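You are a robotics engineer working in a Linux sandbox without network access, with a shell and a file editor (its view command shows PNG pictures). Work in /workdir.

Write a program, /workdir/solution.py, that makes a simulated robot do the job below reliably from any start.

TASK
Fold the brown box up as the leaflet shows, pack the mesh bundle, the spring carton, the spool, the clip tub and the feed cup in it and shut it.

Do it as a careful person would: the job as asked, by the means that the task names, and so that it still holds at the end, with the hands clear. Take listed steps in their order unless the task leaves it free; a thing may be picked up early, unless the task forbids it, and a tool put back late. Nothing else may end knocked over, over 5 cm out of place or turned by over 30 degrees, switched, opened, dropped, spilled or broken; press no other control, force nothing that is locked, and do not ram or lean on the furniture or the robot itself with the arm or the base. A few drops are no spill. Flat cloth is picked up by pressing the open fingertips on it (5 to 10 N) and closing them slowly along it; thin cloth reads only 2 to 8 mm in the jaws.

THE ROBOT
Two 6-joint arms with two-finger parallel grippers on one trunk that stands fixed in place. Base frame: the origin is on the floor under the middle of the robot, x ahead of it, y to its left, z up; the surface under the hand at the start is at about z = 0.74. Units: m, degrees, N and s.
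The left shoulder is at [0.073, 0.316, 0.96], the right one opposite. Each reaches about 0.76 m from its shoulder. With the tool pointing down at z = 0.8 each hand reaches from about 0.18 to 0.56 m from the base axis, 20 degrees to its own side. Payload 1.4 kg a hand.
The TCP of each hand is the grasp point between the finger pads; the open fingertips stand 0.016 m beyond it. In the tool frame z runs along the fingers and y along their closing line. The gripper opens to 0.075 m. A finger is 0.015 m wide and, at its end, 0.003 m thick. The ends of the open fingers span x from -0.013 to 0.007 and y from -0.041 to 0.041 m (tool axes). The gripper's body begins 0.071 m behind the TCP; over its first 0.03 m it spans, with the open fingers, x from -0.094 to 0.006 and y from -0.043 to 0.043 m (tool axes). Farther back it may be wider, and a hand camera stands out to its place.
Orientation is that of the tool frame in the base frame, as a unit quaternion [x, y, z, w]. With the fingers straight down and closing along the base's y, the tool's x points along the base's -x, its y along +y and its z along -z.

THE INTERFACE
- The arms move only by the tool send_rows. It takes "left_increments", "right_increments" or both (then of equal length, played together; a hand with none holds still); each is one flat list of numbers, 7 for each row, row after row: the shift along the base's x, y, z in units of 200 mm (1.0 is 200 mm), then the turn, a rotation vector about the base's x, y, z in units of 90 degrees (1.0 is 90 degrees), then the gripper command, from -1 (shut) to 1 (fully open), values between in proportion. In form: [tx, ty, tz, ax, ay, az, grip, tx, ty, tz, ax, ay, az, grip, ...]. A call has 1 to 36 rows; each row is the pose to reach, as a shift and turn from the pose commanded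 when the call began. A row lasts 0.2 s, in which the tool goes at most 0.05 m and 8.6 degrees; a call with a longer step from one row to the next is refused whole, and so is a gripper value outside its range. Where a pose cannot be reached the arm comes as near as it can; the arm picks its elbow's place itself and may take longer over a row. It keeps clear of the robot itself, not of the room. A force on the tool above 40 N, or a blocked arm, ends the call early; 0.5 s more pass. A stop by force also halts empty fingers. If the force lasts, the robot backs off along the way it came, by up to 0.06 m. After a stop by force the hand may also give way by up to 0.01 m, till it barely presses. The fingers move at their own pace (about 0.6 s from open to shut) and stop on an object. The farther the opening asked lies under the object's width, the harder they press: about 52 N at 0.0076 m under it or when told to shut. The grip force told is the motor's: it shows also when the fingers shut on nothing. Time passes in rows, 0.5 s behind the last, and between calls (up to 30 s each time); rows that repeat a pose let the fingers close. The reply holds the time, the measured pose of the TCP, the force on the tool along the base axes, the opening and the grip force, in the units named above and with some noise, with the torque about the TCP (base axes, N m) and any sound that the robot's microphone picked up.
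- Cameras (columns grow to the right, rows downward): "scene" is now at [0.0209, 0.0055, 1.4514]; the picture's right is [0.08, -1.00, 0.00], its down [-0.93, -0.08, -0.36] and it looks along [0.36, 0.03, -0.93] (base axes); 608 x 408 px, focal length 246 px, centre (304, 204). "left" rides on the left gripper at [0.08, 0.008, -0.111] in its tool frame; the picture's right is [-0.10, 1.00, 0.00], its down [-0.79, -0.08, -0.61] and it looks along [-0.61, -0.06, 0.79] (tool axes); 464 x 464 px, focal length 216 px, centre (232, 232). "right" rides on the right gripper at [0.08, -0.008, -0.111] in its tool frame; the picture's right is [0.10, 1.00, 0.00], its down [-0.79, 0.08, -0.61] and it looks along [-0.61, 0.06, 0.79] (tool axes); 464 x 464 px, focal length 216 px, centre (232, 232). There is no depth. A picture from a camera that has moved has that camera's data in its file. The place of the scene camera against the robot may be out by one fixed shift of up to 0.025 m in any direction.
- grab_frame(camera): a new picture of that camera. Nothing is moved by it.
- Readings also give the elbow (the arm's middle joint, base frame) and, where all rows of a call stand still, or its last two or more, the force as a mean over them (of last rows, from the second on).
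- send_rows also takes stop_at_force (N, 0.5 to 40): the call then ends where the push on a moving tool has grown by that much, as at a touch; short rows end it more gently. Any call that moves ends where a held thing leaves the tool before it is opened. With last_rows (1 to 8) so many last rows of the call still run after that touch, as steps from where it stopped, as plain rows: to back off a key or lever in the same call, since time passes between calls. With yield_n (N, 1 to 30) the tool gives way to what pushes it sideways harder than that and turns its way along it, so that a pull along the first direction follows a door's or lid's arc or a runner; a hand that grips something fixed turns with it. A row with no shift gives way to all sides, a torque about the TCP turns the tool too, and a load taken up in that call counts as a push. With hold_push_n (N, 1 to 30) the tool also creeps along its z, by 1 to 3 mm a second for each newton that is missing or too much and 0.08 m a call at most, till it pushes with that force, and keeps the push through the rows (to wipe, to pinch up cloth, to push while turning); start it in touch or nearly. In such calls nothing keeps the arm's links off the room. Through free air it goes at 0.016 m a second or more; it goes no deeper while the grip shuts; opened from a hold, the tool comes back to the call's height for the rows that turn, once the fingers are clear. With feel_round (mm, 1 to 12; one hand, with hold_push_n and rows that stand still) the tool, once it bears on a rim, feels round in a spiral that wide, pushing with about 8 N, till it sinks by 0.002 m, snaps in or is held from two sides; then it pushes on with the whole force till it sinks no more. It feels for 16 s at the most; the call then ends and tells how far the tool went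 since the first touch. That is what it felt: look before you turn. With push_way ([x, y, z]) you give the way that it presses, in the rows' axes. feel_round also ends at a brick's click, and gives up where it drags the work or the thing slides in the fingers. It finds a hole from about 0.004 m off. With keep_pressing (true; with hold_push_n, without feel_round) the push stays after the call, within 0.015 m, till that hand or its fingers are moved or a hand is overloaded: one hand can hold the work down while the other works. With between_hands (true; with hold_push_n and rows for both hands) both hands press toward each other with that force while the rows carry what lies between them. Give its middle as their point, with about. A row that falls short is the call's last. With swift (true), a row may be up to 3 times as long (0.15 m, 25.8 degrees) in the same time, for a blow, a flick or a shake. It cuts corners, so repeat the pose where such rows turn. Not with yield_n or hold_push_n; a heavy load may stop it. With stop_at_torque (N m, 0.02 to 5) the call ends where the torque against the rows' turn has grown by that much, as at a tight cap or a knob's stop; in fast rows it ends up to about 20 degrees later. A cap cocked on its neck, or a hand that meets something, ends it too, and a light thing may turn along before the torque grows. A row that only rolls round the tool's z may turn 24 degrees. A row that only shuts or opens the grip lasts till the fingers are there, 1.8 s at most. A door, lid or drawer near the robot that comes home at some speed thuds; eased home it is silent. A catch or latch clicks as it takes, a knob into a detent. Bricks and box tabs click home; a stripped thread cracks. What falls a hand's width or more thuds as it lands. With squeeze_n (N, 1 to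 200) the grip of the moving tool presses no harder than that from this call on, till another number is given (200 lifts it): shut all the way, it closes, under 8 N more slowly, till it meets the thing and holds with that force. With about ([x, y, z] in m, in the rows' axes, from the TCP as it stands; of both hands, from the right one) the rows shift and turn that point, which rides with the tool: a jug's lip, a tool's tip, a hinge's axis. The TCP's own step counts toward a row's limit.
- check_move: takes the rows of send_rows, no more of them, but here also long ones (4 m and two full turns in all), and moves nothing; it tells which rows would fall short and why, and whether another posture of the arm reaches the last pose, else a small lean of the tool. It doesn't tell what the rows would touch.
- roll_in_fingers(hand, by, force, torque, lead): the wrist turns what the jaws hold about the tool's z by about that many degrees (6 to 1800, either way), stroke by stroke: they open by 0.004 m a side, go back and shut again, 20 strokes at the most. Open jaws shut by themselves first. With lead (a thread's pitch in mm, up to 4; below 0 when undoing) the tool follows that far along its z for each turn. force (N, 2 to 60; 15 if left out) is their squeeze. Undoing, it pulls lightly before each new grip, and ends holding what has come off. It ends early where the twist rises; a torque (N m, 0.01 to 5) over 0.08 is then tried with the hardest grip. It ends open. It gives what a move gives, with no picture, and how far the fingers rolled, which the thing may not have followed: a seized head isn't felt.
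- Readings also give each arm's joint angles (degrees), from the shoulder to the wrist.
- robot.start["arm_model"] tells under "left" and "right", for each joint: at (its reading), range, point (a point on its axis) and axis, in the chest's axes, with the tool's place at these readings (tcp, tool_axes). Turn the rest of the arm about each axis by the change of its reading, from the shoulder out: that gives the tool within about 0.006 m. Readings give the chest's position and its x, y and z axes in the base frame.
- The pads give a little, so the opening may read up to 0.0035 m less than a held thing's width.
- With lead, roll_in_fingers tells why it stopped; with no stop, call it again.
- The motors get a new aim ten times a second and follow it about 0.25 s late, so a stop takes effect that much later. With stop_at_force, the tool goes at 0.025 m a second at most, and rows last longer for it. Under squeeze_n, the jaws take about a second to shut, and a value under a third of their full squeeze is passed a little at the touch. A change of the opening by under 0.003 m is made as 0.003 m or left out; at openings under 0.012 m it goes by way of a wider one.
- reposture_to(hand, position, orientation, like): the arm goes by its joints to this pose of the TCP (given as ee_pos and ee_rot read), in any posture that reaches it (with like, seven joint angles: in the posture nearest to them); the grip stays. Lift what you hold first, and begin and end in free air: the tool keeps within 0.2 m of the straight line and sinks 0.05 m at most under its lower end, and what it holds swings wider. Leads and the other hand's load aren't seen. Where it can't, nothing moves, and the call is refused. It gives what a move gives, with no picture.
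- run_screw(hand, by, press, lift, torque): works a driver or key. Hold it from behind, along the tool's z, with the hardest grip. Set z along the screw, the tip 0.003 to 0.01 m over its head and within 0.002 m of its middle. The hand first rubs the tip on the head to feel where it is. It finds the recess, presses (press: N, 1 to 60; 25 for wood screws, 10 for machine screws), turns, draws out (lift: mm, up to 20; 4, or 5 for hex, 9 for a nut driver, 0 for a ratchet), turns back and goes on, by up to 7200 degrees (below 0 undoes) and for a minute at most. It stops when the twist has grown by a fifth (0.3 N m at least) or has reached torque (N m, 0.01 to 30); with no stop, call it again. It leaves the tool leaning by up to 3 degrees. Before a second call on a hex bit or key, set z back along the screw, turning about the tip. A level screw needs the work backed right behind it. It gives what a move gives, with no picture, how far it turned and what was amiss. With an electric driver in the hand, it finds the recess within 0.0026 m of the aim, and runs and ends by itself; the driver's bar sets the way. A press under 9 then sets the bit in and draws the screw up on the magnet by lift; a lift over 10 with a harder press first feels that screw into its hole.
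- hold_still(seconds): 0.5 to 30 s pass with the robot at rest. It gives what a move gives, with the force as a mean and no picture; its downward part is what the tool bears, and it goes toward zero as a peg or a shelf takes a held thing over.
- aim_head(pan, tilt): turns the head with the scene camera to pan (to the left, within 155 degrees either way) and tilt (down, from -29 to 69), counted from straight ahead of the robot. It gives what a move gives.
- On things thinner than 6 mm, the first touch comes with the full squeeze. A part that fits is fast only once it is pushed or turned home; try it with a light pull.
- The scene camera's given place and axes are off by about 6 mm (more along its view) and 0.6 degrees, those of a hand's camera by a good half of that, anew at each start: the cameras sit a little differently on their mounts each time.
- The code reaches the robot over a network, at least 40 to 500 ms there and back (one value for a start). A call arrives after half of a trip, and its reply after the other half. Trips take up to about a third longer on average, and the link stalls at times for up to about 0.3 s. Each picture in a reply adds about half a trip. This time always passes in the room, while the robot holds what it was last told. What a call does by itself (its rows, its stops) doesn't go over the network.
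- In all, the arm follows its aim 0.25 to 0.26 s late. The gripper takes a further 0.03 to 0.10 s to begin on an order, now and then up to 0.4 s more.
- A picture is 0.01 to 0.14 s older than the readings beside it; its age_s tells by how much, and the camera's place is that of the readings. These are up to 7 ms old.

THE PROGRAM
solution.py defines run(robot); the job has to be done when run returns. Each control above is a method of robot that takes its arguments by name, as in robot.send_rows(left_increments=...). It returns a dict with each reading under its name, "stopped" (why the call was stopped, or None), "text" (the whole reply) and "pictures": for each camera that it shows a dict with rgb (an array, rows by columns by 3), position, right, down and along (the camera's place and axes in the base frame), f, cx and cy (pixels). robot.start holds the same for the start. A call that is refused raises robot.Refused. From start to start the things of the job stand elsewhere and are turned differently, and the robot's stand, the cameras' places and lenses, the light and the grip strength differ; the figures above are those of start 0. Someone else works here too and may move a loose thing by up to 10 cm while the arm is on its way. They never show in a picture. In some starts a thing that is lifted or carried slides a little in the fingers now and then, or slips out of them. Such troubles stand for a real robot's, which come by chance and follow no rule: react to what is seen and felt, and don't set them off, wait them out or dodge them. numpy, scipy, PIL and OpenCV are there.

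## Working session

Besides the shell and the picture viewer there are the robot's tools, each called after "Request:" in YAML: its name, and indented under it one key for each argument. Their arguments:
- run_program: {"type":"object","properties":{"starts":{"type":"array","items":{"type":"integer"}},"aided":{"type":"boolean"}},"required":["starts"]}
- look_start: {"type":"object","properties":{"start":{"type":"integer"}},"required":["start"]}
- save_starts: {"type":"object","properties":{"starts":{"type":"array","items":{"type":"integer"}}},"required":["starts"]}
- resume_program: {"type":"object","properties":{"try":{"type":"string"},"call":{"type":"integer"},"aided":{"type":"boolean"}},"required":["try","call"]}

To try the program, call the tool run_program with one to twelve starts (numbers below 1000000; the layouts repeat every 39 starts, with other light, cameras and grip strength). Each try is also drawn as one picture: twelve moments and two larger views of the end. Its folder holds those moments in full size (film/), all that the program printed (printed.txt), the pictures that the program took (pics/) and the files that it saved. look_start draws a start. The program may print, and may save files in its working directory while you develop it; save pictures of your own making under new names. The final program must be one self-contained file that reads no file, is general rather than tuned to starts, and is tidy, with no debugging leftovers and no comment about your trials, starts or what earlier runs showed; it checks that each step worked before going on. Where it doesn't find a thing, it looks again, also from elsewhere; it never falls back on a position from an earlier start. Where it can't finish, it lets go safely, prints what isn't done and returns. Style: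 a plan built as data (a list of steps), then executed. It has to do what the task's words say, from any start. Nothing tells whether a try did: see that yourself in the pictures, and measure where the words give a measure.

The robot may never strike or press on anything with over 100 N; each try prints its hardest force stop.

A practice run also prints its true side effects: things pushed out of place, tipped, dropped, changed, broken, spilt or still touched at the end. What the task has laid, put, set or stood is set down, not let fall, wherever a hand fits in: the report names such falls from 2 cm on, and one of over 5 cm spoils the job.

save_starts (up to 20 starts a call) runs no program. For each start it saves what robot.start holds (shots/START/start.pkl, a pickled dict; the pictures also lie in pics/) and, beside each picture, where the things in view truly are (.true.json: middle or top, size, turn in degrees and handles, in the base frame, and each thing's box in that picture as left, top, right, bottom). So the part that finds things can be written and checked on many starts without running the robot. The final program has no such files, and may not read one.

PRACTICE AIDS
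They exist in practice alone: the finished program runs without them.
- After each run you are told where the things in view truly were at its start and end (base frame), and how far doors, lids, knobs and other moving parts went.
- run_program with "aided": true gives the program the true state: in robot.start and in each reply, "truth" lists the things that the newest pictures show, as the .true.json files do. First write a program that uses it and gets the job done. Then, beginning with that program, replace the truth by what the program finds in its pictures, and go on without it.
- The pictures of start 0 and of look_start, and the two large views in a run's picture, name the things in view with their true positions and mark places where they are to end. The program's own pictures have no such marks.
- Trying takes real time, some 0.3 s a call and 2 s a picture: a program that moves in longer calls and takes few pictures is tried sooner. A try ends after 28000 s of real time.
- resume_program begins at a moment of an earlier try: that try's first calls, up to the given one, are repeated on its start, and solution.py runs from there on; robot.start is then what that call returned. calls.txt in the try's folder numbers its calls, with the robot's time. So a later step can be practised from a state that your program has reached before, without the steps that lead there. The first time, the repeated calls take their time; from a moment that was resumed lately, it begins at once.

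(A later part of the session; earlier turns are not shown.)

```bash
cd /workdir; ls src; wc -l src/*; cat e.py
```

```text
00_head.py
05_box.py
10_rig.py
20_see.py
40_fold.py
45_ears.py
50_front.py
dev.py
  197 src/00_head.py
   62 src/05_box.py
  202 src/10_rig.py
  113 src/20_see.py
  167 src/40_fold.py
   79 src/45_ears.py
   87 src/50_front.py
   89 src/dev.py
  996 total
def run(robot):
    global CHUNK
    rig = load(robot,'041*/cp_leftside.pkl'); aided_observe(rig); hush(rig)
    hold_base(rig, 'right', 0.05, 35); aided_observe(rig)
    for n in ('left side', 'right side'):
        push_over(rig, 'left', n, 148, 20); aided_observe(rig); log(brief(rig))
    for n in ('left front ear', 'right front ear'):
        fold_ear(rig, 'left', n, 138); aided_observe(rig); log(brief(rig))
    lift_off(rig, 'right'); rig.go('right', shifted(rig.goal['right'], [0, -0.1, 0.03]))
    save(rig, 'ears'); hush(rig)
```

```bash
cd /workdir; cat src/00_head.py src/05_box.py
```

```text
"""Fold the mailer box, pack five things in it and shut it."""
import re

import cv2
import numpy as np
from scipy.ndimage import map_coordinates
from scipy.spatial.transform import Rotation

TABLE = 0.74
MM = 0.001
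X, Y, Z = np.eye(3)
HANDS = ('left', 'right')
SIDE = {'left': 1, 'right': -1}
OTHER = {'left': 'right', 'right': 'left'}


class Failed(Exception):
    """A step could not be done."""


# ---------------------------------------------------------------- geometry

def unit(v):
    v = np.asarray(v, float)
    return v / np.linalg.norm(v)


def turn(vec):
    return cv2.Rodrigues(np.asarray(vec, float))[0]


def rot(axis, degrees):
    return turn(unit(axis) * np.radians(degrees))


def rotvec(R):
    return Rotation.from_matrix(R).as_rotvec()


def pose(p=(0, 0, 0), R=np.eye(3)):
    T = np.eye(4)
    T[:3, :3], T[:3, 3] = R, p
    return T


def inv(T):
    return pose(-T[:3, :3].T @ T[:3, 3], T[:3, :3].T)


def apply(T, points):
    return np.asarray(points, float) @ T[:3, :3].T + T[:3, 3]


def axes(z, x):
    """The rotation with this z axis and its x axis as near to x as can be."""
    z = unit(z)
    x = unit(np.asarray(x, float) - z * (z @ x))
    return np.column_stack([x, np.cross(z, x), z])


def about(point, axis, degrees):
    R = rot(axis, degrees)
    return pose(np.asarray(point) - R @ point, R)


def nudged(T, twist):
    """T shifted by twist[:3] and turned about its own origin by twist[3:]."""
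    return pose(T[:3, 3] + twist[:3], turn(twist[3:]) @ T[:3, :3])


def shifted(T, shift):
    return pose(T[:3, 3] + shift, T[:3, :3])


def twist_to(A, B):
    return np.r_[B[:3, 3] - A[:3, 3], rotvec(B[:3, :3] @ A[:3, :3].T)]


def cross(a, b):
    return np.stack([a[..., 1] * b[..., 2] - a[..., 2] * b[..., 1],
                     a[..., 2] * b[..., 0] - a[..., 0] * b[..., 2],
                     a[..., 0] * b[..., 1] - a[..., 1] * b[..., 0]], -1)


DOWN = axes(-Z, -X)


# ---------------------------------------------------------------- the arms

JOINTS = [0, 1, 3, 4, 5, 6]
FRICTION = np.array([0.24, 0.65, 0.55, 0.38, 0.42, 0.35])   # degrees that a joint trails its aim
PLAY = np.array([0.18, 0.05, 0.04, 0.05, 0.07, 0.04])       # degrees of backlash, each way
STIFFNESS = np.array([80, 80, 80, 10, 10, 10])              # N m a radian
TIP = np.array([0.002, 0, 0.0155])                          # the end of the shut fingers, tool frame
SAG = np.array([0.0, 0.07, 0.05, 0.55, 0.35, 0.0])          # degrees for each N m of weight
HAND_BALLS = MM * np.array([                                # the hand as balls: x, y, z, radius
    (0, 30, 0, 16), (0, -30, 0, 16), (-14, 36, -28, 24), (-14, -36, -28, 24), (-35, 38, -58, 30), (-35, -38, -58, 30),
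    (-72, 25, -78, 34), (-72, -25, -78, 34), (-18, 25, -84, 34), (-18, -25, -84, 34), (-44, 0, -125, 40),
    (-44, 0, -166, 42), (25, 0, -135, 22), (82, 0, -118, 34)])


class Arm:
    """Kinematics of one arm; angles in degrees."""

    def __init__(self, start, hand):
        model = start['arm_model'][hand]
        chest = pose(start['chest position'], np.array(start['chest axes']).T)
        self.side, self.zero = SIDE[hand], np.array(model['at'])[JOINTS]
        self.low, self.high = np.array(model['range'])[JOINTS].T
        self.points = apply(chest, np.array(model['point'])[JOINTS])
        self.axes = np.array([chest[:3, :3] @ unit(model['axis'][j]) for j in JOINTS])
        tool = Rotation.from_matrix(np.array(model['tool_axes']).T).as_matrix()
        self.tool = chest @ pose(model['tcp'], tool)

    def chain(self, q):
        """The tool's pose, and a point on and the direction of each joint's axis."""
        R, t = np.eye(3), np.zeros(3)
        points, dirs = np.empty((6, 3)), np.empty((6, 3))
        for j, angle in enumerate(np.radians(q - self.zero)):
            points[j], dirs[j] = R @ self.points[j] + t, R @ self.axes[j]
            Q = turn(dirs[j] * angle)
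            R, t = Q @ R, Q @ (t - points[j]) + points[j]
        return pose(t, R) @ self.tool, points, dirs

    def fk(self, q):
        return self.chain(q)[0]

    def jacobian(self, q, point=(0, 0, 0)):
        T, points, dirs = self.chain(q)
        return np.vstack([cross(dirs, apply(T, point) - points).T, dirs.T])

    def strain(self, q, wrench):
        """How far the aim must lie beyond q for the fingertips to put this force and torque on things."""
        return np.degrees(self.jacobian(q, TIP).T @ wrench / STIFFNESS) if np.any(wrench) else 0

    def ik(self, goal, q, rounds=30):
        """Joint angles near q for this pose, and how far they miss it (m)."""
        weight = np.array([1, 1, 1, 0.15, 0.15, 0.15])
        for _ in range(rounds):
            T, points, dirs = self.chain(q)
            miss = weight * np.r_[goal[:3, 3] - T[:3, 3], cv2.Rodrigues(goal[:3, :3] @ T[:3, :3].T)[0].ravel()]
            if miss @ miss < 1e-9:
                break
            J = weight[:, None] * np.vstack([cross(dirs, T[:3, 3] - points).T, dirs.T])
            step = np.degrees(np.linalg.solve(J.T @ J + 2e-5 * np.eye(6), J.T @ miss))
            q = np.clip(q + step * min(1, 25 / (abs(step).max() + 1e-9)), self.low, self.high)
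        return q, np.linalg.norm(miss)

    def posture(self, T):
        """Joint angles for a pose or an array of poses, and the degrees left to the nearest joint limit
        or to a straight elbow (below 0: out of reach)."""
        x, z = T[..., :3, 0], T[..., :3, 2]
        wrist = T[..., :3, 3] - 0.044 * x - 0.1662 * z - self.points[0]
        swing = np.arctan2(wrist[..., 1], wrist[..., 0])
        ahead = np.stack([np.cos(swing), np.sin(swing), 0 * swing], -1)
        pitch = np.arctan2(-z[..., 2], (z * ahead).sum(-1))
        yaw = np.arcsin(np.clip(cross(ahead, z)[..., 2], -1, 1))
        under = -np.sin(pitch)[..., None] * ahead - np.cos(pitch)[..., None] * Z
        roll = np.arctan2((cross(under, x) * z).sum(-1), (under * x).sum(-1))
        out = np.hypot(wrist[..., 0], wrist[..., 1]) - 0.02 - 0.0741 * np.cos(pitch)
        up = wrist[..., 2] - 0.0409 + 0.0741 * np.sin(pitch)
        upper, fore, span = 0.264, 0.2523, np.hypot(out, up)
        bend = np.arccos(np.clip((span ** 2 - upper ** 2 - fore ** 2) / (2 * upper * fore), -1, 1))
        shoulder = np.arctan2(out, up) - np.arctan2(fore * np.sin(bend), upper + fore * np.cos(bend))
        elbow = bend + np.radians(13.8)
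        q = np.degrees(np.stack([-self.side * swing, shoulder, elbow, pitch - shoulder - elbow + np.pi / 2,
                                 np.pi / 2 + self.side * yaw, -self.side * roll], -1))
        room = np.minimum(q - self.low, self.high - q).min(-1)
        return q, np.minimum(room, np.degrees(bend) - 15 - 1000 * np.maximum(0, span - upper - fore))

    def room(self, path):
        """The least room to the joint limits along a path."""
        return self.posture(np.array(path))[1].min(-1)

    def balls(self, T):
        """The hand and the arm as balls (x, y, z, radius) for a pose or an array of poses."""
        q = np.radians(self.posture(T)[0])
        ahead = np.stack([np.cos(q[..., 0]), -self.side * np.sin(q[..., 0]), 0 * q[..., 0]], -1)
        shoulder = self.points[0] + 0.02 * ahead + 0.0409 * Z
        elbow = shoulder + 0.264 * (np.sin(q[..., 1:2]) * ahead + np.cos(q[..., 1:2]) * Z)
        pitch = q[..., 1:4].sum(-1, keepdims=True) - np.pi / 2
        hand = np.swapaxes(T[..., :3, :3] @ HAND_BALLS[:, :3].T + T[..., :3, 3:], -1, -2)
        knuckle = hand[..., 11, :] - 0.0741 * (np.cos(pitch) * ahead - np.sin(pitch) * Z)
        links = np.stack([a + t * (b - a) for a, b in ((shoulder, elbow), (elbow, knuckle)) for t in np.linspace(0.2, 1, 5)], -2)
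        radii = np.r_[HAND_BALLS[:, 3], [0.05] * 4, 0.07, 0.06, [0.045] * 4]
        middles = np.concatenate([hand, links], -2)
        return np.concatenate([middles, np.broadcast_to(radii[:, None], middles.shape[:-1] + (1,))], -1)

    def sag(self, q):
        """How far the joints give under the arm's weight."""
        T, points, dirs = self.chain(q)
        places = np.array([(points[1] + points[2]) / 2, (points[2] + points[3]) / 2, (points[3] + points[4]) / 2,
                           points[5], apply(T, [-0.028, 0, -0.1])])
        masses = np.array([1.2, 1.0, 0.45, 0.4, 0.78])
        borne = np.arange(1, 6)[None] >= np.arange(6)[:, None]
        levers = cross(places[None] - points[:, None], -9.81 * Z) * (borne * masses)[..., None]
        return SAG * (levers.sum(1) * dirs).sum(1)


# ---------------------------------------------------------------- the box

CARD = 0.003


class Panel:
    """A piece of the blank. Millimetres on the flat blank: x to its right, y toward the lid."""

    def __init__(self, parent, crease, out, corners):
        self.parent = parent
        self.crease, self.out = np.r_[np.multiply(crease, MM), CARD / 2], np.r_[out, 0.0]
        self.axis = np.cross(self.out, Z)
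        self.corners = np.array(corners) * MM
        self.length = ((self.corners - self.crease[:2]) @ self.out[:2]).max()


def both_ways(half):
    return half + [(-x, y) for x, y in half[::-1]]


PANELS = {
    'base': Panel(None, (0, 0), (1, 0), both_ways([(91.5, -86.7), (91.5, 86.7)])),
    'front wall': Panel('base', (0, -86.7), (0, -1), both_ways([(92, -129.6), (92, -86.7)])),
    'wall top': Panel('front wall', (0, -129.6), (0, -1), both_ways([(89, -136.2), (89, -129.6)])),
    'inner wall': Panel('wall top', (0, -136.2), (0, -1), both_ways([(86.2, -176.6), (89, -136.2)])),
    'back wall': Panel('base', (0, 86.7), (0, 1), both_ways([(92, 86.7), (92, 129.7)])),
    'lid': Panel('back wall', (0, 129.7), (0, 1), both_ways([(87, 129.7), (87, 286.3), (82, 292.7)])),
    'lid flap': Panel('lid', (0, 292.7), (0, 1), both_ways([(82, 292.7), (70.5, 327.4)]))}
for end, sign in (('right', 1), ('left', -1)):
    for name, parent, crease, out, corners in (
            ('side', 'base', (91.5, 0), (1, 0), [(91.5, -83.4), (134.7, -83.4), (134.7, 83.4), (91.5, 83.4)]),
            ('front ear', end + ' side', (114, -83.4), (0, -1),
             [(94.7, -138.2), (122.8, -138.2), (133, -118.1), (133, -83.4), (94.7, -83.4)]),
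            ('back ear', end + ' side', (114, 83.4), (0, 1),
             [(94.7, 83.4), (133, 83.4), (133, 114.4), (122.8, 134.6), (94.7, 134.6)]),
            ('lid wing', 'lid', (87, 215), (1, 0),
             [(87, 136), (98, 139.9), (107.8, 150), (114.9, 160.9), (122, 175), (122, 272.7), (87, 286.3)])):
        PANELS[end + ' ' + name] = Panel(parent, np.multiply(crease, (sign, 1)), np.multiply(out, (sign, 1)),
                                         [(sign * x, y) for x, y in corners[::sign]])
HINGE = {name: 32 + k for k, name in enumerate(PANELS) if k}     # where the estimate keeps each fold's angle


def panel_frames(state):
    """For each panel, the motion that takes it from the flat blank to where it is."""
    x, y, yaw = state[BOX]
    frames = {'base': pose([x, y, TABLE], turn(yaw * Z))}
    for name, index in HINGE.items():
        panel = PANELS[name]
        R = turn(panel.axis * state[index])
        frames[name] = frames[panel.parent] @ pose(panel.crease - R @ panel.crease, R)
    return frames


def rest_after(folded):
    """The angle that a crease springs back to from this fold."""
    return max(0, 0.61 * (folded - 11))


def fold_for(rest):
    return rest / 0.61 + 11
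```

```bash
cd /workdir; cat src/10_rig.py
```

```text
# ---------------------------------------------------------------- calibration and motion

OFFSET = {'left': slice(0, 6), 'right': slice(12, 18)}      # joint offsets, radians
MOUNT = {'left': slice(6, 12), 'right': slice(18, 24), 'scene': slice(24, 30)}
BOX = slice(30, 33)                                         # x, y, yaw


def wrench(push):
    """Forces, filled up with zero torques where they have none."""
    push = np.asarray(push, float)
    return push if push.shape[-1] == 6 else np.concatenate([push, 0 * push], -1)


class Rig:
    """The robot, with a running estimate of its own errors and of the box's place."""

    def __init__(self, robot):
        self.robot = robot
        self.arm = {h: Arm(robot.start, h) for h in HANDS}
        self.state = np.zeros(33 + len(HINGE))
        arm = [0.012] * 3 + [0.035] * 3 + [0.003] * 3 + [0.006] * 3
        self.cov = np.diag(np.square(arm + arm + [0.015] * 3 + [0.012] * 3 + [1, 1, 1] + [0.001] * len(HINGE)))
        self.q, self.play, self.read = {}, {h: np.zeros(6) for h in HANDS}, {}
        self.take(robot.start)
        self.aim = dict(self.read)
        self.lead = {h: np.zeros(6) for h in HANDS}
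        self.goal = {h: self.tool(h) for h in HANDS}
        self.grip = {h: 0.075 for h in HANDS}
        self.push = {h: np.zeros(6) for h in HANDS}

    def take(self, reply):
        """Note the readings of a reply."""
        self.reply = reply
        for h in HANDS:
            self.read[h] = pose(reply[h + '_ee_pos'], Rotation.from_quat(reply[h + '_ee_rot']).as_matrix())
            q = self.arm[h].ik(self.read[h], np.array(reply[h + '_joint angles'])[JOINTS], 4)[0]
            self.play[h] = np.clip(self.play[h] - (q - self.q.get(h, q)), -PLAY, PLAY)
            self.q[h] = q
        return reply

    def error(self, h, q, state=None):
        """True joint angles minus read ones, backlash apart."""
        return np.degrees((self.state if state is None else state)[OFFSET[h]]) + self.arm[h].sag(q)

    def tool(self, h, state=None):
        """Where the tool truly is."""
        return self.arm[h].fk(self.q[h] + self.play[h] + self.error(h, self.q[h], state))

    def force(self, h):
        return np.array(self.reply[h + '_ft_force'])

    def width(self, h):
        return self.reply[h + '_grip_width']

    def box(self, state=None):
        x, y, yaw = (self.state if state is None else state)[BOX]
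        return pose([x, y, TABLE], turn(yaw * Z))

    def angle(self, name):
        return np.degrees(self.state[HINGE[name]])

    def camera(self, shot, state=None):
        """Where a picture was truly taken from."""
        state = self.state if state is None else state
        mount = nudged(np.eye(4), state[MOUNT[shot.name]])
        if shot.name == 'scene':
            return shot.given @ mount
        arm = self.arm[shot.name]
        true = arm.fk(shot.q + shot.play + self.error(shot.name, shot.q, state))
        return true @ inv(arm.fk(shot.q)) @ shot.given @ mount

    def update(self, residual, noise):
        """Kalman step; residual(state) should be zero, give or take the noise's covariance."""
        state = self.state.copy()
        for _ in range(2):
            r = residual(state)
            H = np.array([(residual(state + 1e-5 * e) - r) / 1e-5 for e in np.eye(len(state))]).T
            S = H @ self.cov @ H.T + noise
            gain = np.linalg.solve(S, H @ self.cov).T
            surprise = r + H @ (self.state - state)
            state = self.state - gain @ surprise
        self.state, self.cov = state, self.cov - gain @ S @ gain.T
        return surprise @ np.linalg.solve(S, surprise)

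    def look(self, name):
        return Shot(self, name, self.robot.grab_frame(camera=name)['pictures'][name])

    def send(self, aims, grips, loose=False, **options):
        """Play lists of aims (poses as the robot reads them), 36 rows a call. Tells why it stopped.
        With loose, it goes on when the robot finds that something has left the fingers."""
        aims, grips = {h: list(aims[h]) for h in aims}, {h: list(grips[h]) for h in aims}
        while any(aims.values()):
            rows = {h + '_increments': [float(v) for T, grip in zip(aims[h][:36], grips[h]) for v in np.r_[
                twist_to(self.aim[h], T) / np.repeat([0.2, np.pi / 2], 3), np.clip(grip / 0.0375 - 1, -1, 1)]] for h in aims}
            reply = self.take(self.robot.send_rows(**rows, **options))
            stopped = reply['stopped'] or ('out of reach' if 'out of reach' in reply['text'] else None)
            row = re.search(r'row (\d+)', stopped or '')
            done = int(row.group(1)) - 1 if row else min(36, *map(len, aims.values())) - 1
            for h in aims:
                self.aim[h], self.grip[h] = self.read[h] if stopped else aims[h][done], grips[h][done]
            if stopped and not (loose and 'left the tool' in stopped):
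                for h in aims:
                    self.goal[h], self.lead[h], self.push[h] = self.tool(h), np.zeros(6), np.zeros(6)
                return stopped
            for h in aims:
                back = [nudged(self.aim[h], k / 6 * twist_to(self.aim[h], aims[h][done])) for k in range(1, 7)] if stopped else []
                aims[h], grips[h] = back + aims[h][done + 1:], [grips[h][done]] * len(back) + grips[h][done + 1:]
        return None

    def follow(self, paths, grips=None, pushes=None, step=0.03, rest=1, lead=True, **options):
        """Take each hand through its list of true poses; the lists are played together."""
        paths = {h: [self.goal[h]] + list(path) for h, path in paths.items()}
        grips = {h: np.broadcast_to((grips or {}).get(h, self.grip[h]), len(paths[h]) - 1) for h in paths}
        pushes = {h: np.vstack([self.push[h], np.broadcast_to(wrench((pushes or {}).get(h, np.zeros(3))), (len(paths[h]) - 1, 6))])
                  for h in paths}
        aims, widths = {h: [] for h in paths}, {h: [] for h in paths}
        q = {h: self.arm[h].ik(self.goal[h], self.q[h])[0] for h in paths}
        for k in range(len(next(iter(grips.values())))):
            moves = {h: twist_to(path[k], path[k + 1]) for h, path in paths.items()}
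            count = max(max(np.linalg.norm(m[:3]) / step, np.linalg.norm(m[3:]) / min(0.115, 8 * step),
                            np.linalg.norm((pushes[h][k + 1] - pushes[h][k]) * [1, 1, 1, 5, 5, 5]) / 3) for h, m in moves.items())
            for share in np.linspace(0, 1, max(1, int(np.ceil(count))) + 1)[1:]:
                for h in paths:
                    new = self.arm[h].ik(nudged(paths[h][k], share * moves[h]), q[h])[0]
                    if lead:
                        self.lead[h] = np.clip(self.lead[h] + 3 * (new - q[h]) * FRICTION, -FRICTION - PLAY, FRICTION + PLAY)
                    q[h] = new
                    strain = self.arm[h].strain(new, pushes[h][k] + share * (pushes[h][k + 1] - pushes[h][k]))
                    aims[h].append(self.arm[h].fk(new - self.error(h, new) + self.lead[h] + strain))
                    widths[h].append(grips[h][k])
        for h in paths:
            aims[h] += aims[h][-1:] * rest
            widths[h] += widths[h][-1:] * rest
            self.goal[h], self.push[h] = paths[h][-1], pushes[h][-1]
        return self.send(aims, widths, **options)

    def go(self, h, *path, grip=None, push=(0, 0, 0), **options):
        return self.follow({h: path}, None if grip is None else {h: grip}, {h: push}, **options)

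    def gap(self, h, path, other=None):
        """The least distance between this arm on a path and the other arm."""
        mine = self.arm[h].balls(np.array(path)).reshape(-1, 1, 4)
        its = self.arm[OTHER[h]].balls(self.goal[OTHER[h]] if other is None else other)
        return (np.linalg.norm(mine[..., :3] - its[:, :3], axis=-1) - mine[..., 3] - its[:, 3]).min()

    def travel(self, h, T, height=0.1, grip=None):
        """Go up to this height over the table, across, round the other arm if need be, and down to T."""
        def raised(T):
            return shifted(T, max(0, TABLE + height - T[2, 3]) * Z)

        def sweep(A, B):
            first, last = arm.posture(A)[0], arm.posture(B)[0]
            return [raised(arm.fk(q)) for q in np.linspace(first, last, 2 + int(abs(last - first).max() / 5.5))[1:-1]] + [B]

        arm, start, end, ways = self.arm[h], raised(self.goal[h]), raised(T), []
        for aside in (0, 0.06, 0.12, 0.2):
            stops = [start] + [shifted(A, aside * unit([-0.4, SIDE[h], 0])) for A in (start, end) if aside] + [end]
            way = [start] + [P for A, B in zip(stops, stops[1:]) for P in sweep(A, B)]
            ways.append((min(0.02, self.gap(h, way)), -aside, way))
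        return self.go(h, *max(ways, key=lambda w: w[:2])[2], T, grip=grip, step=0.04)

    def force_along(self, h, path, grips, points, most=14, gain=0.9):
        """Take a point of the tool along a path, pushing harder wherever it falls behind."""
        force = self.push[h][:3]
        for T, grip, point in zip(path, np.broadcast_to(grips, len(path)), np.broadcast_to(points, (len(path), 3))):
            push = np.r_[force, np.cross(T[:3, :3] @ (point - TIP), force)]
            stopped = self.go(h, T, grip=grip, push=push, step=0.012, rest=0, loose=True)
            if stopped:
                return stopped
            J = self.arm[h].jacobian(self.q[h], point)[:3]
            miss = apply(T, point) - apply(self.tool(h), point)
            force = force + gain * np.linalg.solve(J / STIFFNESS @ J.T, miss)
            force *= min(1, most / np.linalg.norm(force))
            trace(self, h, f'miss {np.round(self.box()[:3,:3].T @ miss * 1000)} f {self.box()[:3,:3].T @ force}')
        return None

    def felt(self, h):
        """The force that the fingertips put on things, from how far the joints lag behind their aim."""
        arm = self.arm[h]
        lag = arm.ik(self.aim[h], self.q[h])[0] - self.q[h]
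        J = np.degrees(arm.jacobian(self.q[h], TIP)[:3].T / STIFFNESS[:, None])
        return np.linalg.lstsq(J / FRICTION[:, None], lag / FRICTION, rcond=None)[0]

    def settle(self, h, within=0.001, rounds=3):
        """Work off what friction has left of the way to the goal."""
        arm = self.arm[h]
        for _ in range(rounds):
            miss = twist_to(self.tool(h), self.goal[h])
            if np.linalg.norm(miss[:3]) < within:
                break
            J = np.radians(arm.jacobian(self.q[h])) * np.array([1, 1, 1, 0.05, 0.05, 0.05])[:, None]
            need = np.linalg.solve(J.T @ J + 1e-7 * np.eye(6), J.T @ (miss * [1, 1, 1, 0.05, 0.05, 0.05]))
            aim = arm.ik(self.aim[h], self.q[h])[0]
            ahead = aim - self.q[h]
            slack = np.where(ahead * need < 0, -ahead + np.sign(need) * 0.6 * FRICTION, 0) * (abs(need) > 0.12)
            aim = aim + np.clip(need, -1.2, 1.2) + slack
            true = arm.ik(self.goal[h], self.q[h])[0]
            self.lead[h] = aim - true + self.error(h, true)
            self.send({h: [arm.fk(aim)] * 2}, {h: [self.grip[h]] * 2})
        return twist_to(self.tool(h), self.goal[h])[:3]
```

```bash
cd /workdir; cat src/40_fold.py src/45_ears.py
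```

```text
# ---------------------------------------------------------------- folding

PRESS = 25          # newtons on the finger that holds the blank down
GRIP = 4700         # newtons a metre of asked opening
NAIL = 0.0025       # thickness of a fingertip
STEEP = 61          # degrees between panel and closing line from which the panel's edge slides on a finger


def polar(degrees):
    return np.array([np.cos(np.radians(degrees)), np.sin(np.radians(degrees))])


def bearing(v):
    return np.degrees(np.arctan2(v[1], v[0]))


def outer_face(fold, radius):
    """A point on the underside of a folded panel, outward and upward from the top of its crease."""
    return radius * polar(fold) + CARD / 2 * (polar(fold - 90) - [0, 1])


class Straddle:
    """One hand astride a crease that lies on the table: its inner finger holds the blank down
    while its outer finger works the panel."""

    def __init__(self, rig, name, length, along=0.0):
        self.along = along
        self.rig, self.panel, self.length, self.drift, self.down = rig, PANELS[name], length, 0.0, False
        choices = []
        for self.hand in HANDS:
            for self.way in (1, -1):
                self.aim_at(0.02)
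                room = rig.arm[self.hand].room([self.pose(lean, 0.045) for lean in (0, 20, 40)])
                choices.append((room, self.hand, self.way))
        self.room, self.hand, self.way = max(choices)

    def aim_at(self, inside):
        """Choose the inner fingertip's place, so far inside the crease."""
        box = self.rig.box()
        self.out, self.axis = box[:3, :3] @ self.panel.out, box[:3, :3] @ self.panel.axis
        self.anchor = apply(box, self.panel.crease) - (inside + self.drift) * self.out + self.along * self.way * self.axis
        self.upright = axes(-Z, self.way * self.axis)

    def pose(self, lean, opening, height=0.0):
        """The hand leaning inward, with its inner fingertip over the anchor."""
        R = rot(self.axis, lean) @ self.upright
        return pose(self.anchor + height * Z + self.reach(lean, opening / 2) - R @ TIP, R)

    def reach(self, lean, distance):
        return distance * rot(self.axis, lean) @ self.out

    def press(self, lean, opening, force, moment=0.0):
        return np.r_[-force * Z, np.cross(self.reach(lean, opening / 2), force * Z) + moment * self.axis]

    def land(self, inside, opening, within):
        """Set one fingertip on the blank and one on the table. Tells the lean that this takes."""
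        rig, h, lean = self.rig, self.hand, -np.degrees(CARD / opening)
        for _ in range(3):
            if self.down:
                rig.go(h, shifted(rig.goal[h], 0.01 * Z))
            self.aim_at(inside)
            rig.travel(h, self.pose(lean, opening, 0.008), 0.008 if self.down else 0.085, opening)
            rig.settle(h)
            rig.go(h, *[self.pose(lean, opening)] * 2, push=[np.zeros(3), -18 * Z], step=0.004)
            tip, self.down = apply(rig.tool(h), TIP) - self.reach(lean, opening / 2), True
            miss = (tip - self.anchor) @ self.out - self.drift
            self.anchor, self.upright = tip, rot(self.axis, -lean) @ rig.tool(h)[:3, :3]
            self.drift += 0.8 * miss
            if abs(miss) < within:
                break
        rig.go(h, self.pose(lean, opening), push=self.press(lean, opening, 20), rest=0)
        return lean

    def find_edge(self, lean, span, beyond):
        """Close the jaws on the panel's edge."""
        rig, h = self.rig, self.hand
        rig.go(h, self.pose(lean, span), push=self.press(lean, span, 20), grip=span - beyond, squeeze_n=11, rest=5, loose=True)
        trace(rig, h, 'close')
        return rig.width(h)

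    def play(self, steps, force=PRESS, quiet=False):
        """Go through (lean, opening, squeeze, moment) steps with the inner finger pressed down."""
        for k in range(0, len(steps), CHUNK):
            part = steps[k:k + CHUNK]
            stopped = self.rig.go(self.hand, *[self.pose(*s[:2]) for s in part], grip=[s[1] - s[2] for s in part],
                                  push=[self.press(s[0], s[1], force - 0.12 * max(0, s[0] - 10) * (force > 20), s[3]) for s in part], step=0.02, rest=2,
                                  loose=True, squeeze_n=200)
            if not quiet: trace(self.rig, self.hand, np.round(np.multiply(part[-1], [1, 1000, 1000, 100])))
            if stopped:
                return stopped

    def let_go(self, lean, opening):
        """Open the jaws and stand the hand up, with the blank still held."""
        widths = np.linspace(self.rig.width(self.hand), opening, 4)[1:]
        self.play([(lean, w, 0, 0) for w in widths] + [(lean / 2, opening, 0, 0), (0, opening, 0, 0)], 15, quiet=True)

    def leave(self):
        rig, h = self.rig, self.hand
        rig.go(h, rig.goal[h], shifted(rig.goal[h], 0.01 * Z), shifted(rig.goal[h], 0.075 * Z))
        self.down = False

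    def stroke(self, angle, target, exactly=None):
        """Lean the hand and close its jaws in step, so that the panel's edge rides on one spot of the
        outer finger. If the panel gets steep enough that way, push it on over to the target."""
        rig, h, length = self.rig, self.hand, self.length
        edge = outer_face(angle, length)
        inside = min(0.067 - edge[0], length + 0.006, 0.0075 + 0.0015 * max(0, angle - 4))
        inside = inside if exactly is None else 0.007
        wide = min(0.075, inside + edge[0] + 0.01)
        first = self.land(inside, wide, 0.003 + 0.0001 * angle) - 1.1 * (angle < 8)
        if exactly is not None:
            self.anchor, inside = self.anchor + (inside - exactly) * self.out, exactly
            span = inside + edge[0]
            rig.go(h, self.pose(first, span), push=self.press(first, span, 7), rest=0)
            rig.go(h, self.pose(first, span), push=self.press(first, span, 7), grip=span - 0.001, rest=4, loose=True)
            trace(rig, h, 'slid')
            self.anchor = apply(rig.tool(h), TIP) - self.reach(first, rig.width(h) / 2)
            rig.go(h, self.pose(first, span), push=self.press(first, span, 20), rest=0)
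        most = max([28] + [lean for lean in (32, 36, 40) if rig.arm[h].room([self.pose(lean, length)]) > 8])
        span = self.find_edge(first, inside + edge[0] - 0.001, 0.013 if angle < 25 else 0.009)
        if rig.reply[h + '_grasp_force'] < 7 and angle > 30:
            edge = outer_face(np.degrees(np.arccos((span - inside) / length)), length)
        heel = np.array([span - edge[0] + NAIL, 0])
        steps, asked = [], span - rig.reply[h + '_grasp_force'] / GRIP
        for lean in np.r_[first, np.arange(0, most + 1, 1.6)]:
            rise = edge[1] + heel[0] * (polar(lean)[1] - polar(first)[1]) + CARD / 2 * polar(lean)[0]
            fold = lean + np.degrees(np.arcsin(min(1, rise / length)) + CARD / 2 / length)
            opening = (outer_face(fold, length) + heel) @ polar(lean) - NAIL
            while opening - asked < np.interp(fold - lean, [8, 15, 45], [0.0033, 0.0023, 0.001]) - 0.00004 * lean:
                asked -= 0.0031
            steps.append((lean, opening, opening - asked, 0.15 * (lean > first)))
            if fold - lean > STEEP:
                break
        log('   plan', round(heel[0] * 1000), lean, round(fold), round(opening * 1000, 1), round(asked * 1000, 1))
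        if fold - lean > STEEP:
            radius = 0.62 * length
            slope = [fold, max(125, fold + 1)], [lean, min(most, bearing(outer_face(125, radius) + heel))]
            for fold in np.linspace(fold, target, 16)[1:]:
                tip = outer_face(fold, radius) + heel
                lean = np.interp(fold, *slope) if fold < 125 else min(most, bearing(tip))
                if fold - lean < 90:
                    opening = (outer_face(fold, length) + heel) @ polar(lean)
                else:
                    opening = tip @ polar(fold - 90) / (polar(lean) @ polar(fold - 90))
                steps.append((lean, opening - NAIL, 0.0, 0.12))
        self.play(steps)
        self.let_go(max(lean, 20), 0.075 if fold > 100 else wide)
        return fold


CHUNK = 18


def fold_panel(rig, name, target, length=None, also=None, along=0.0):
    grip, last, idle = Straddle(rig, name, length or PANELS[name].length, along), -9, 0
    log(name, grip.hand, grip.way, grip.room)
    for _ in range(8):
        angle = rig.angle(name) + (0.86 * rig.angle(also) if also else 0)
        idle += angle < last + 2
        if idle > 1: break
        last = angle
        if grip.stroke(angle, target) > target - 1:
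            break
        aided_observe(rig); log('  rest', brief(rig))
    grip.leave()


def hand_for(rig, y):
    """The hand on the side of the box's lid (y > 0) or of its front."""
    return 'left' if y * rig.box()[1, 1] > 0 else 'right'


def tool_at(tip, R):
    return pose(tip - R @ TIP, R)


def easiest(rig, h, choices):
    """Of several paths, the first that leaves room to the joint limits and the other arm, or else the roomiest."""
    rooms = [min(10, rig.arm[h].room(path), 500 * rig.gap(h, path)) for path in choices]
    log('    rooms', np.array(rooms))
    return choices[int(np.argmax(rooms))]


def hold_down(rig, h, y, force=24):
    """Press the blank on the table with both fingertips."""
    box = rig.box()
    spot = apply(box, [0, y, 0])
    T, = easiest(rig, h, [[tool_at(spot, axes(-Z, box[:3, :3] @ [*polar(a), 0]))] for a in np.sign(y) * np.array([90, 60, 120, 30, 150, 0, 180])])
    rig.travel(h, shifted(T, 0.012 * Z), 0.09, 0.075)
    rig.go(h, T, T, push=[np.zeros(3), -force * Z], step=0.006)


def lift_off(rig, h):
    rig.go(h, rig.goal[h], shifted(rig.goal[h], 0.01 * Z), shifted(rig.goal[h], 0.09 * Z))


def fold_ear(rig, h, name, target):
    """Sweep an ear inward with the shut fingers."""
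    panel, state, tips = PANELS[name], rig.state.copy(), []
    spot = panel.crease * [0.98, 1, 0] + 0.036 * panel.out - 0.005 * Z
    for fold in np.linspace(rig.angle(name) - 22, target, 16):
        state[HINGE[name]] = np.radians(fold)
        tips.append(apply(panel_frames(state)[name], spot))
    inward = -rig.box()[:3, :3] @ panel.out
    path = easiest(rig, h, [[tool_at(tip, rot(Z, a) @ axes(-Z, inward)) for tip in tips] for a in (0, 25, -25, 50, -50, 75, -75)])
    rig.travel(h, path[0], 0.085, 0.0)
    rig.go(h, *path, step=0.012, rest=2); trace(rig, h, 'ear')
    rig.go(h, *path[:-8:-2], shifted(path[-7], 0.06 * Z))


def drag(rig, h, y, place):
    """Slide the box to a place (x, y, yaw) under two fingertips."""
    hold_down(rig, h, y, 11)
    start, grip = rig.state[BOX].copy(), inv(rig.box()) @ rig.tool(h)
    move = np.r_[place[:2] - start[:2], (place[2] - start[2] + np.pi) % (2 * np.pi) - np.pi]
    path = []
    for share in np.linspace(0, 1, 9)[1:]:
        rig.state[BOX] = start + share * move
        path.append(rig.box() @ grip)
    rig.go(h, *path, push=-11 * Z, step=0.01, rest=2)
    for _ in range(2):
        rig.go(h, nudged(rig.goal[h], twist_to(rig.tool(h), path[-1]) * [1, 1, 0, 0, 0, 1]), push=-11 * Z, step=0.004, rest=2)
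    moved = rig.tool(h) @ inv(grip)
    rig.state[BOX] = moved[0, 3], moved[1, 3], np.arctan2(moved[1, 0], moved[0, 0])
    rig.go(h, rig.tool(h), push=-11 * Z, rest=0, step=0.006)
    lift_off(rig, h)


def push_over(rig, h, name, target, most, radius=0.035):
    panel, state = PANELS[name], rig.state.copy()
    spot = panel.crease * [1, 1, 0] + radius * panel.out - 0.001 * Z - 0.02 * Y
    axis, tips = rig.box()[:3, :3] @ panel.axis, []
    for fold in np.r_[np.arange(rig.angle(name) - 14, 124, 14), 130, 138]:
        state[HINGE[name]] = np.radians(fold)
        frame = panel_frames(state)[name]
        tips.append(apply(frame, spot))
    path = easiest(rig, h, [[tool_at(tip, rot(axis, lean) @ axes(-Z, way * axis)) for tip in tips] for lean in (-15, -8, 0) for way in (1, -1)])
    rig.travel(h, path[0], 0.085, 0.0)
    rig.force_along(h, path[1:], 0.0, TIP)
    state[HINGE[name]] = np.radians(target)
    frame = panel_frames(state)[name]
    for force in (10, 15, most):
        rig.go(h, tool_at(apply(frame, spot), path[0][:3, :3]), push=force * unit(frame[:3, 2] - 2 * Z), step=0.01, rest=2); trace(rig, h, 'over')
    rig.go(h, path[-1], *path[-3::-2], path[0], shifted(path[0], 0.06 * Z), step=0.012)
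```

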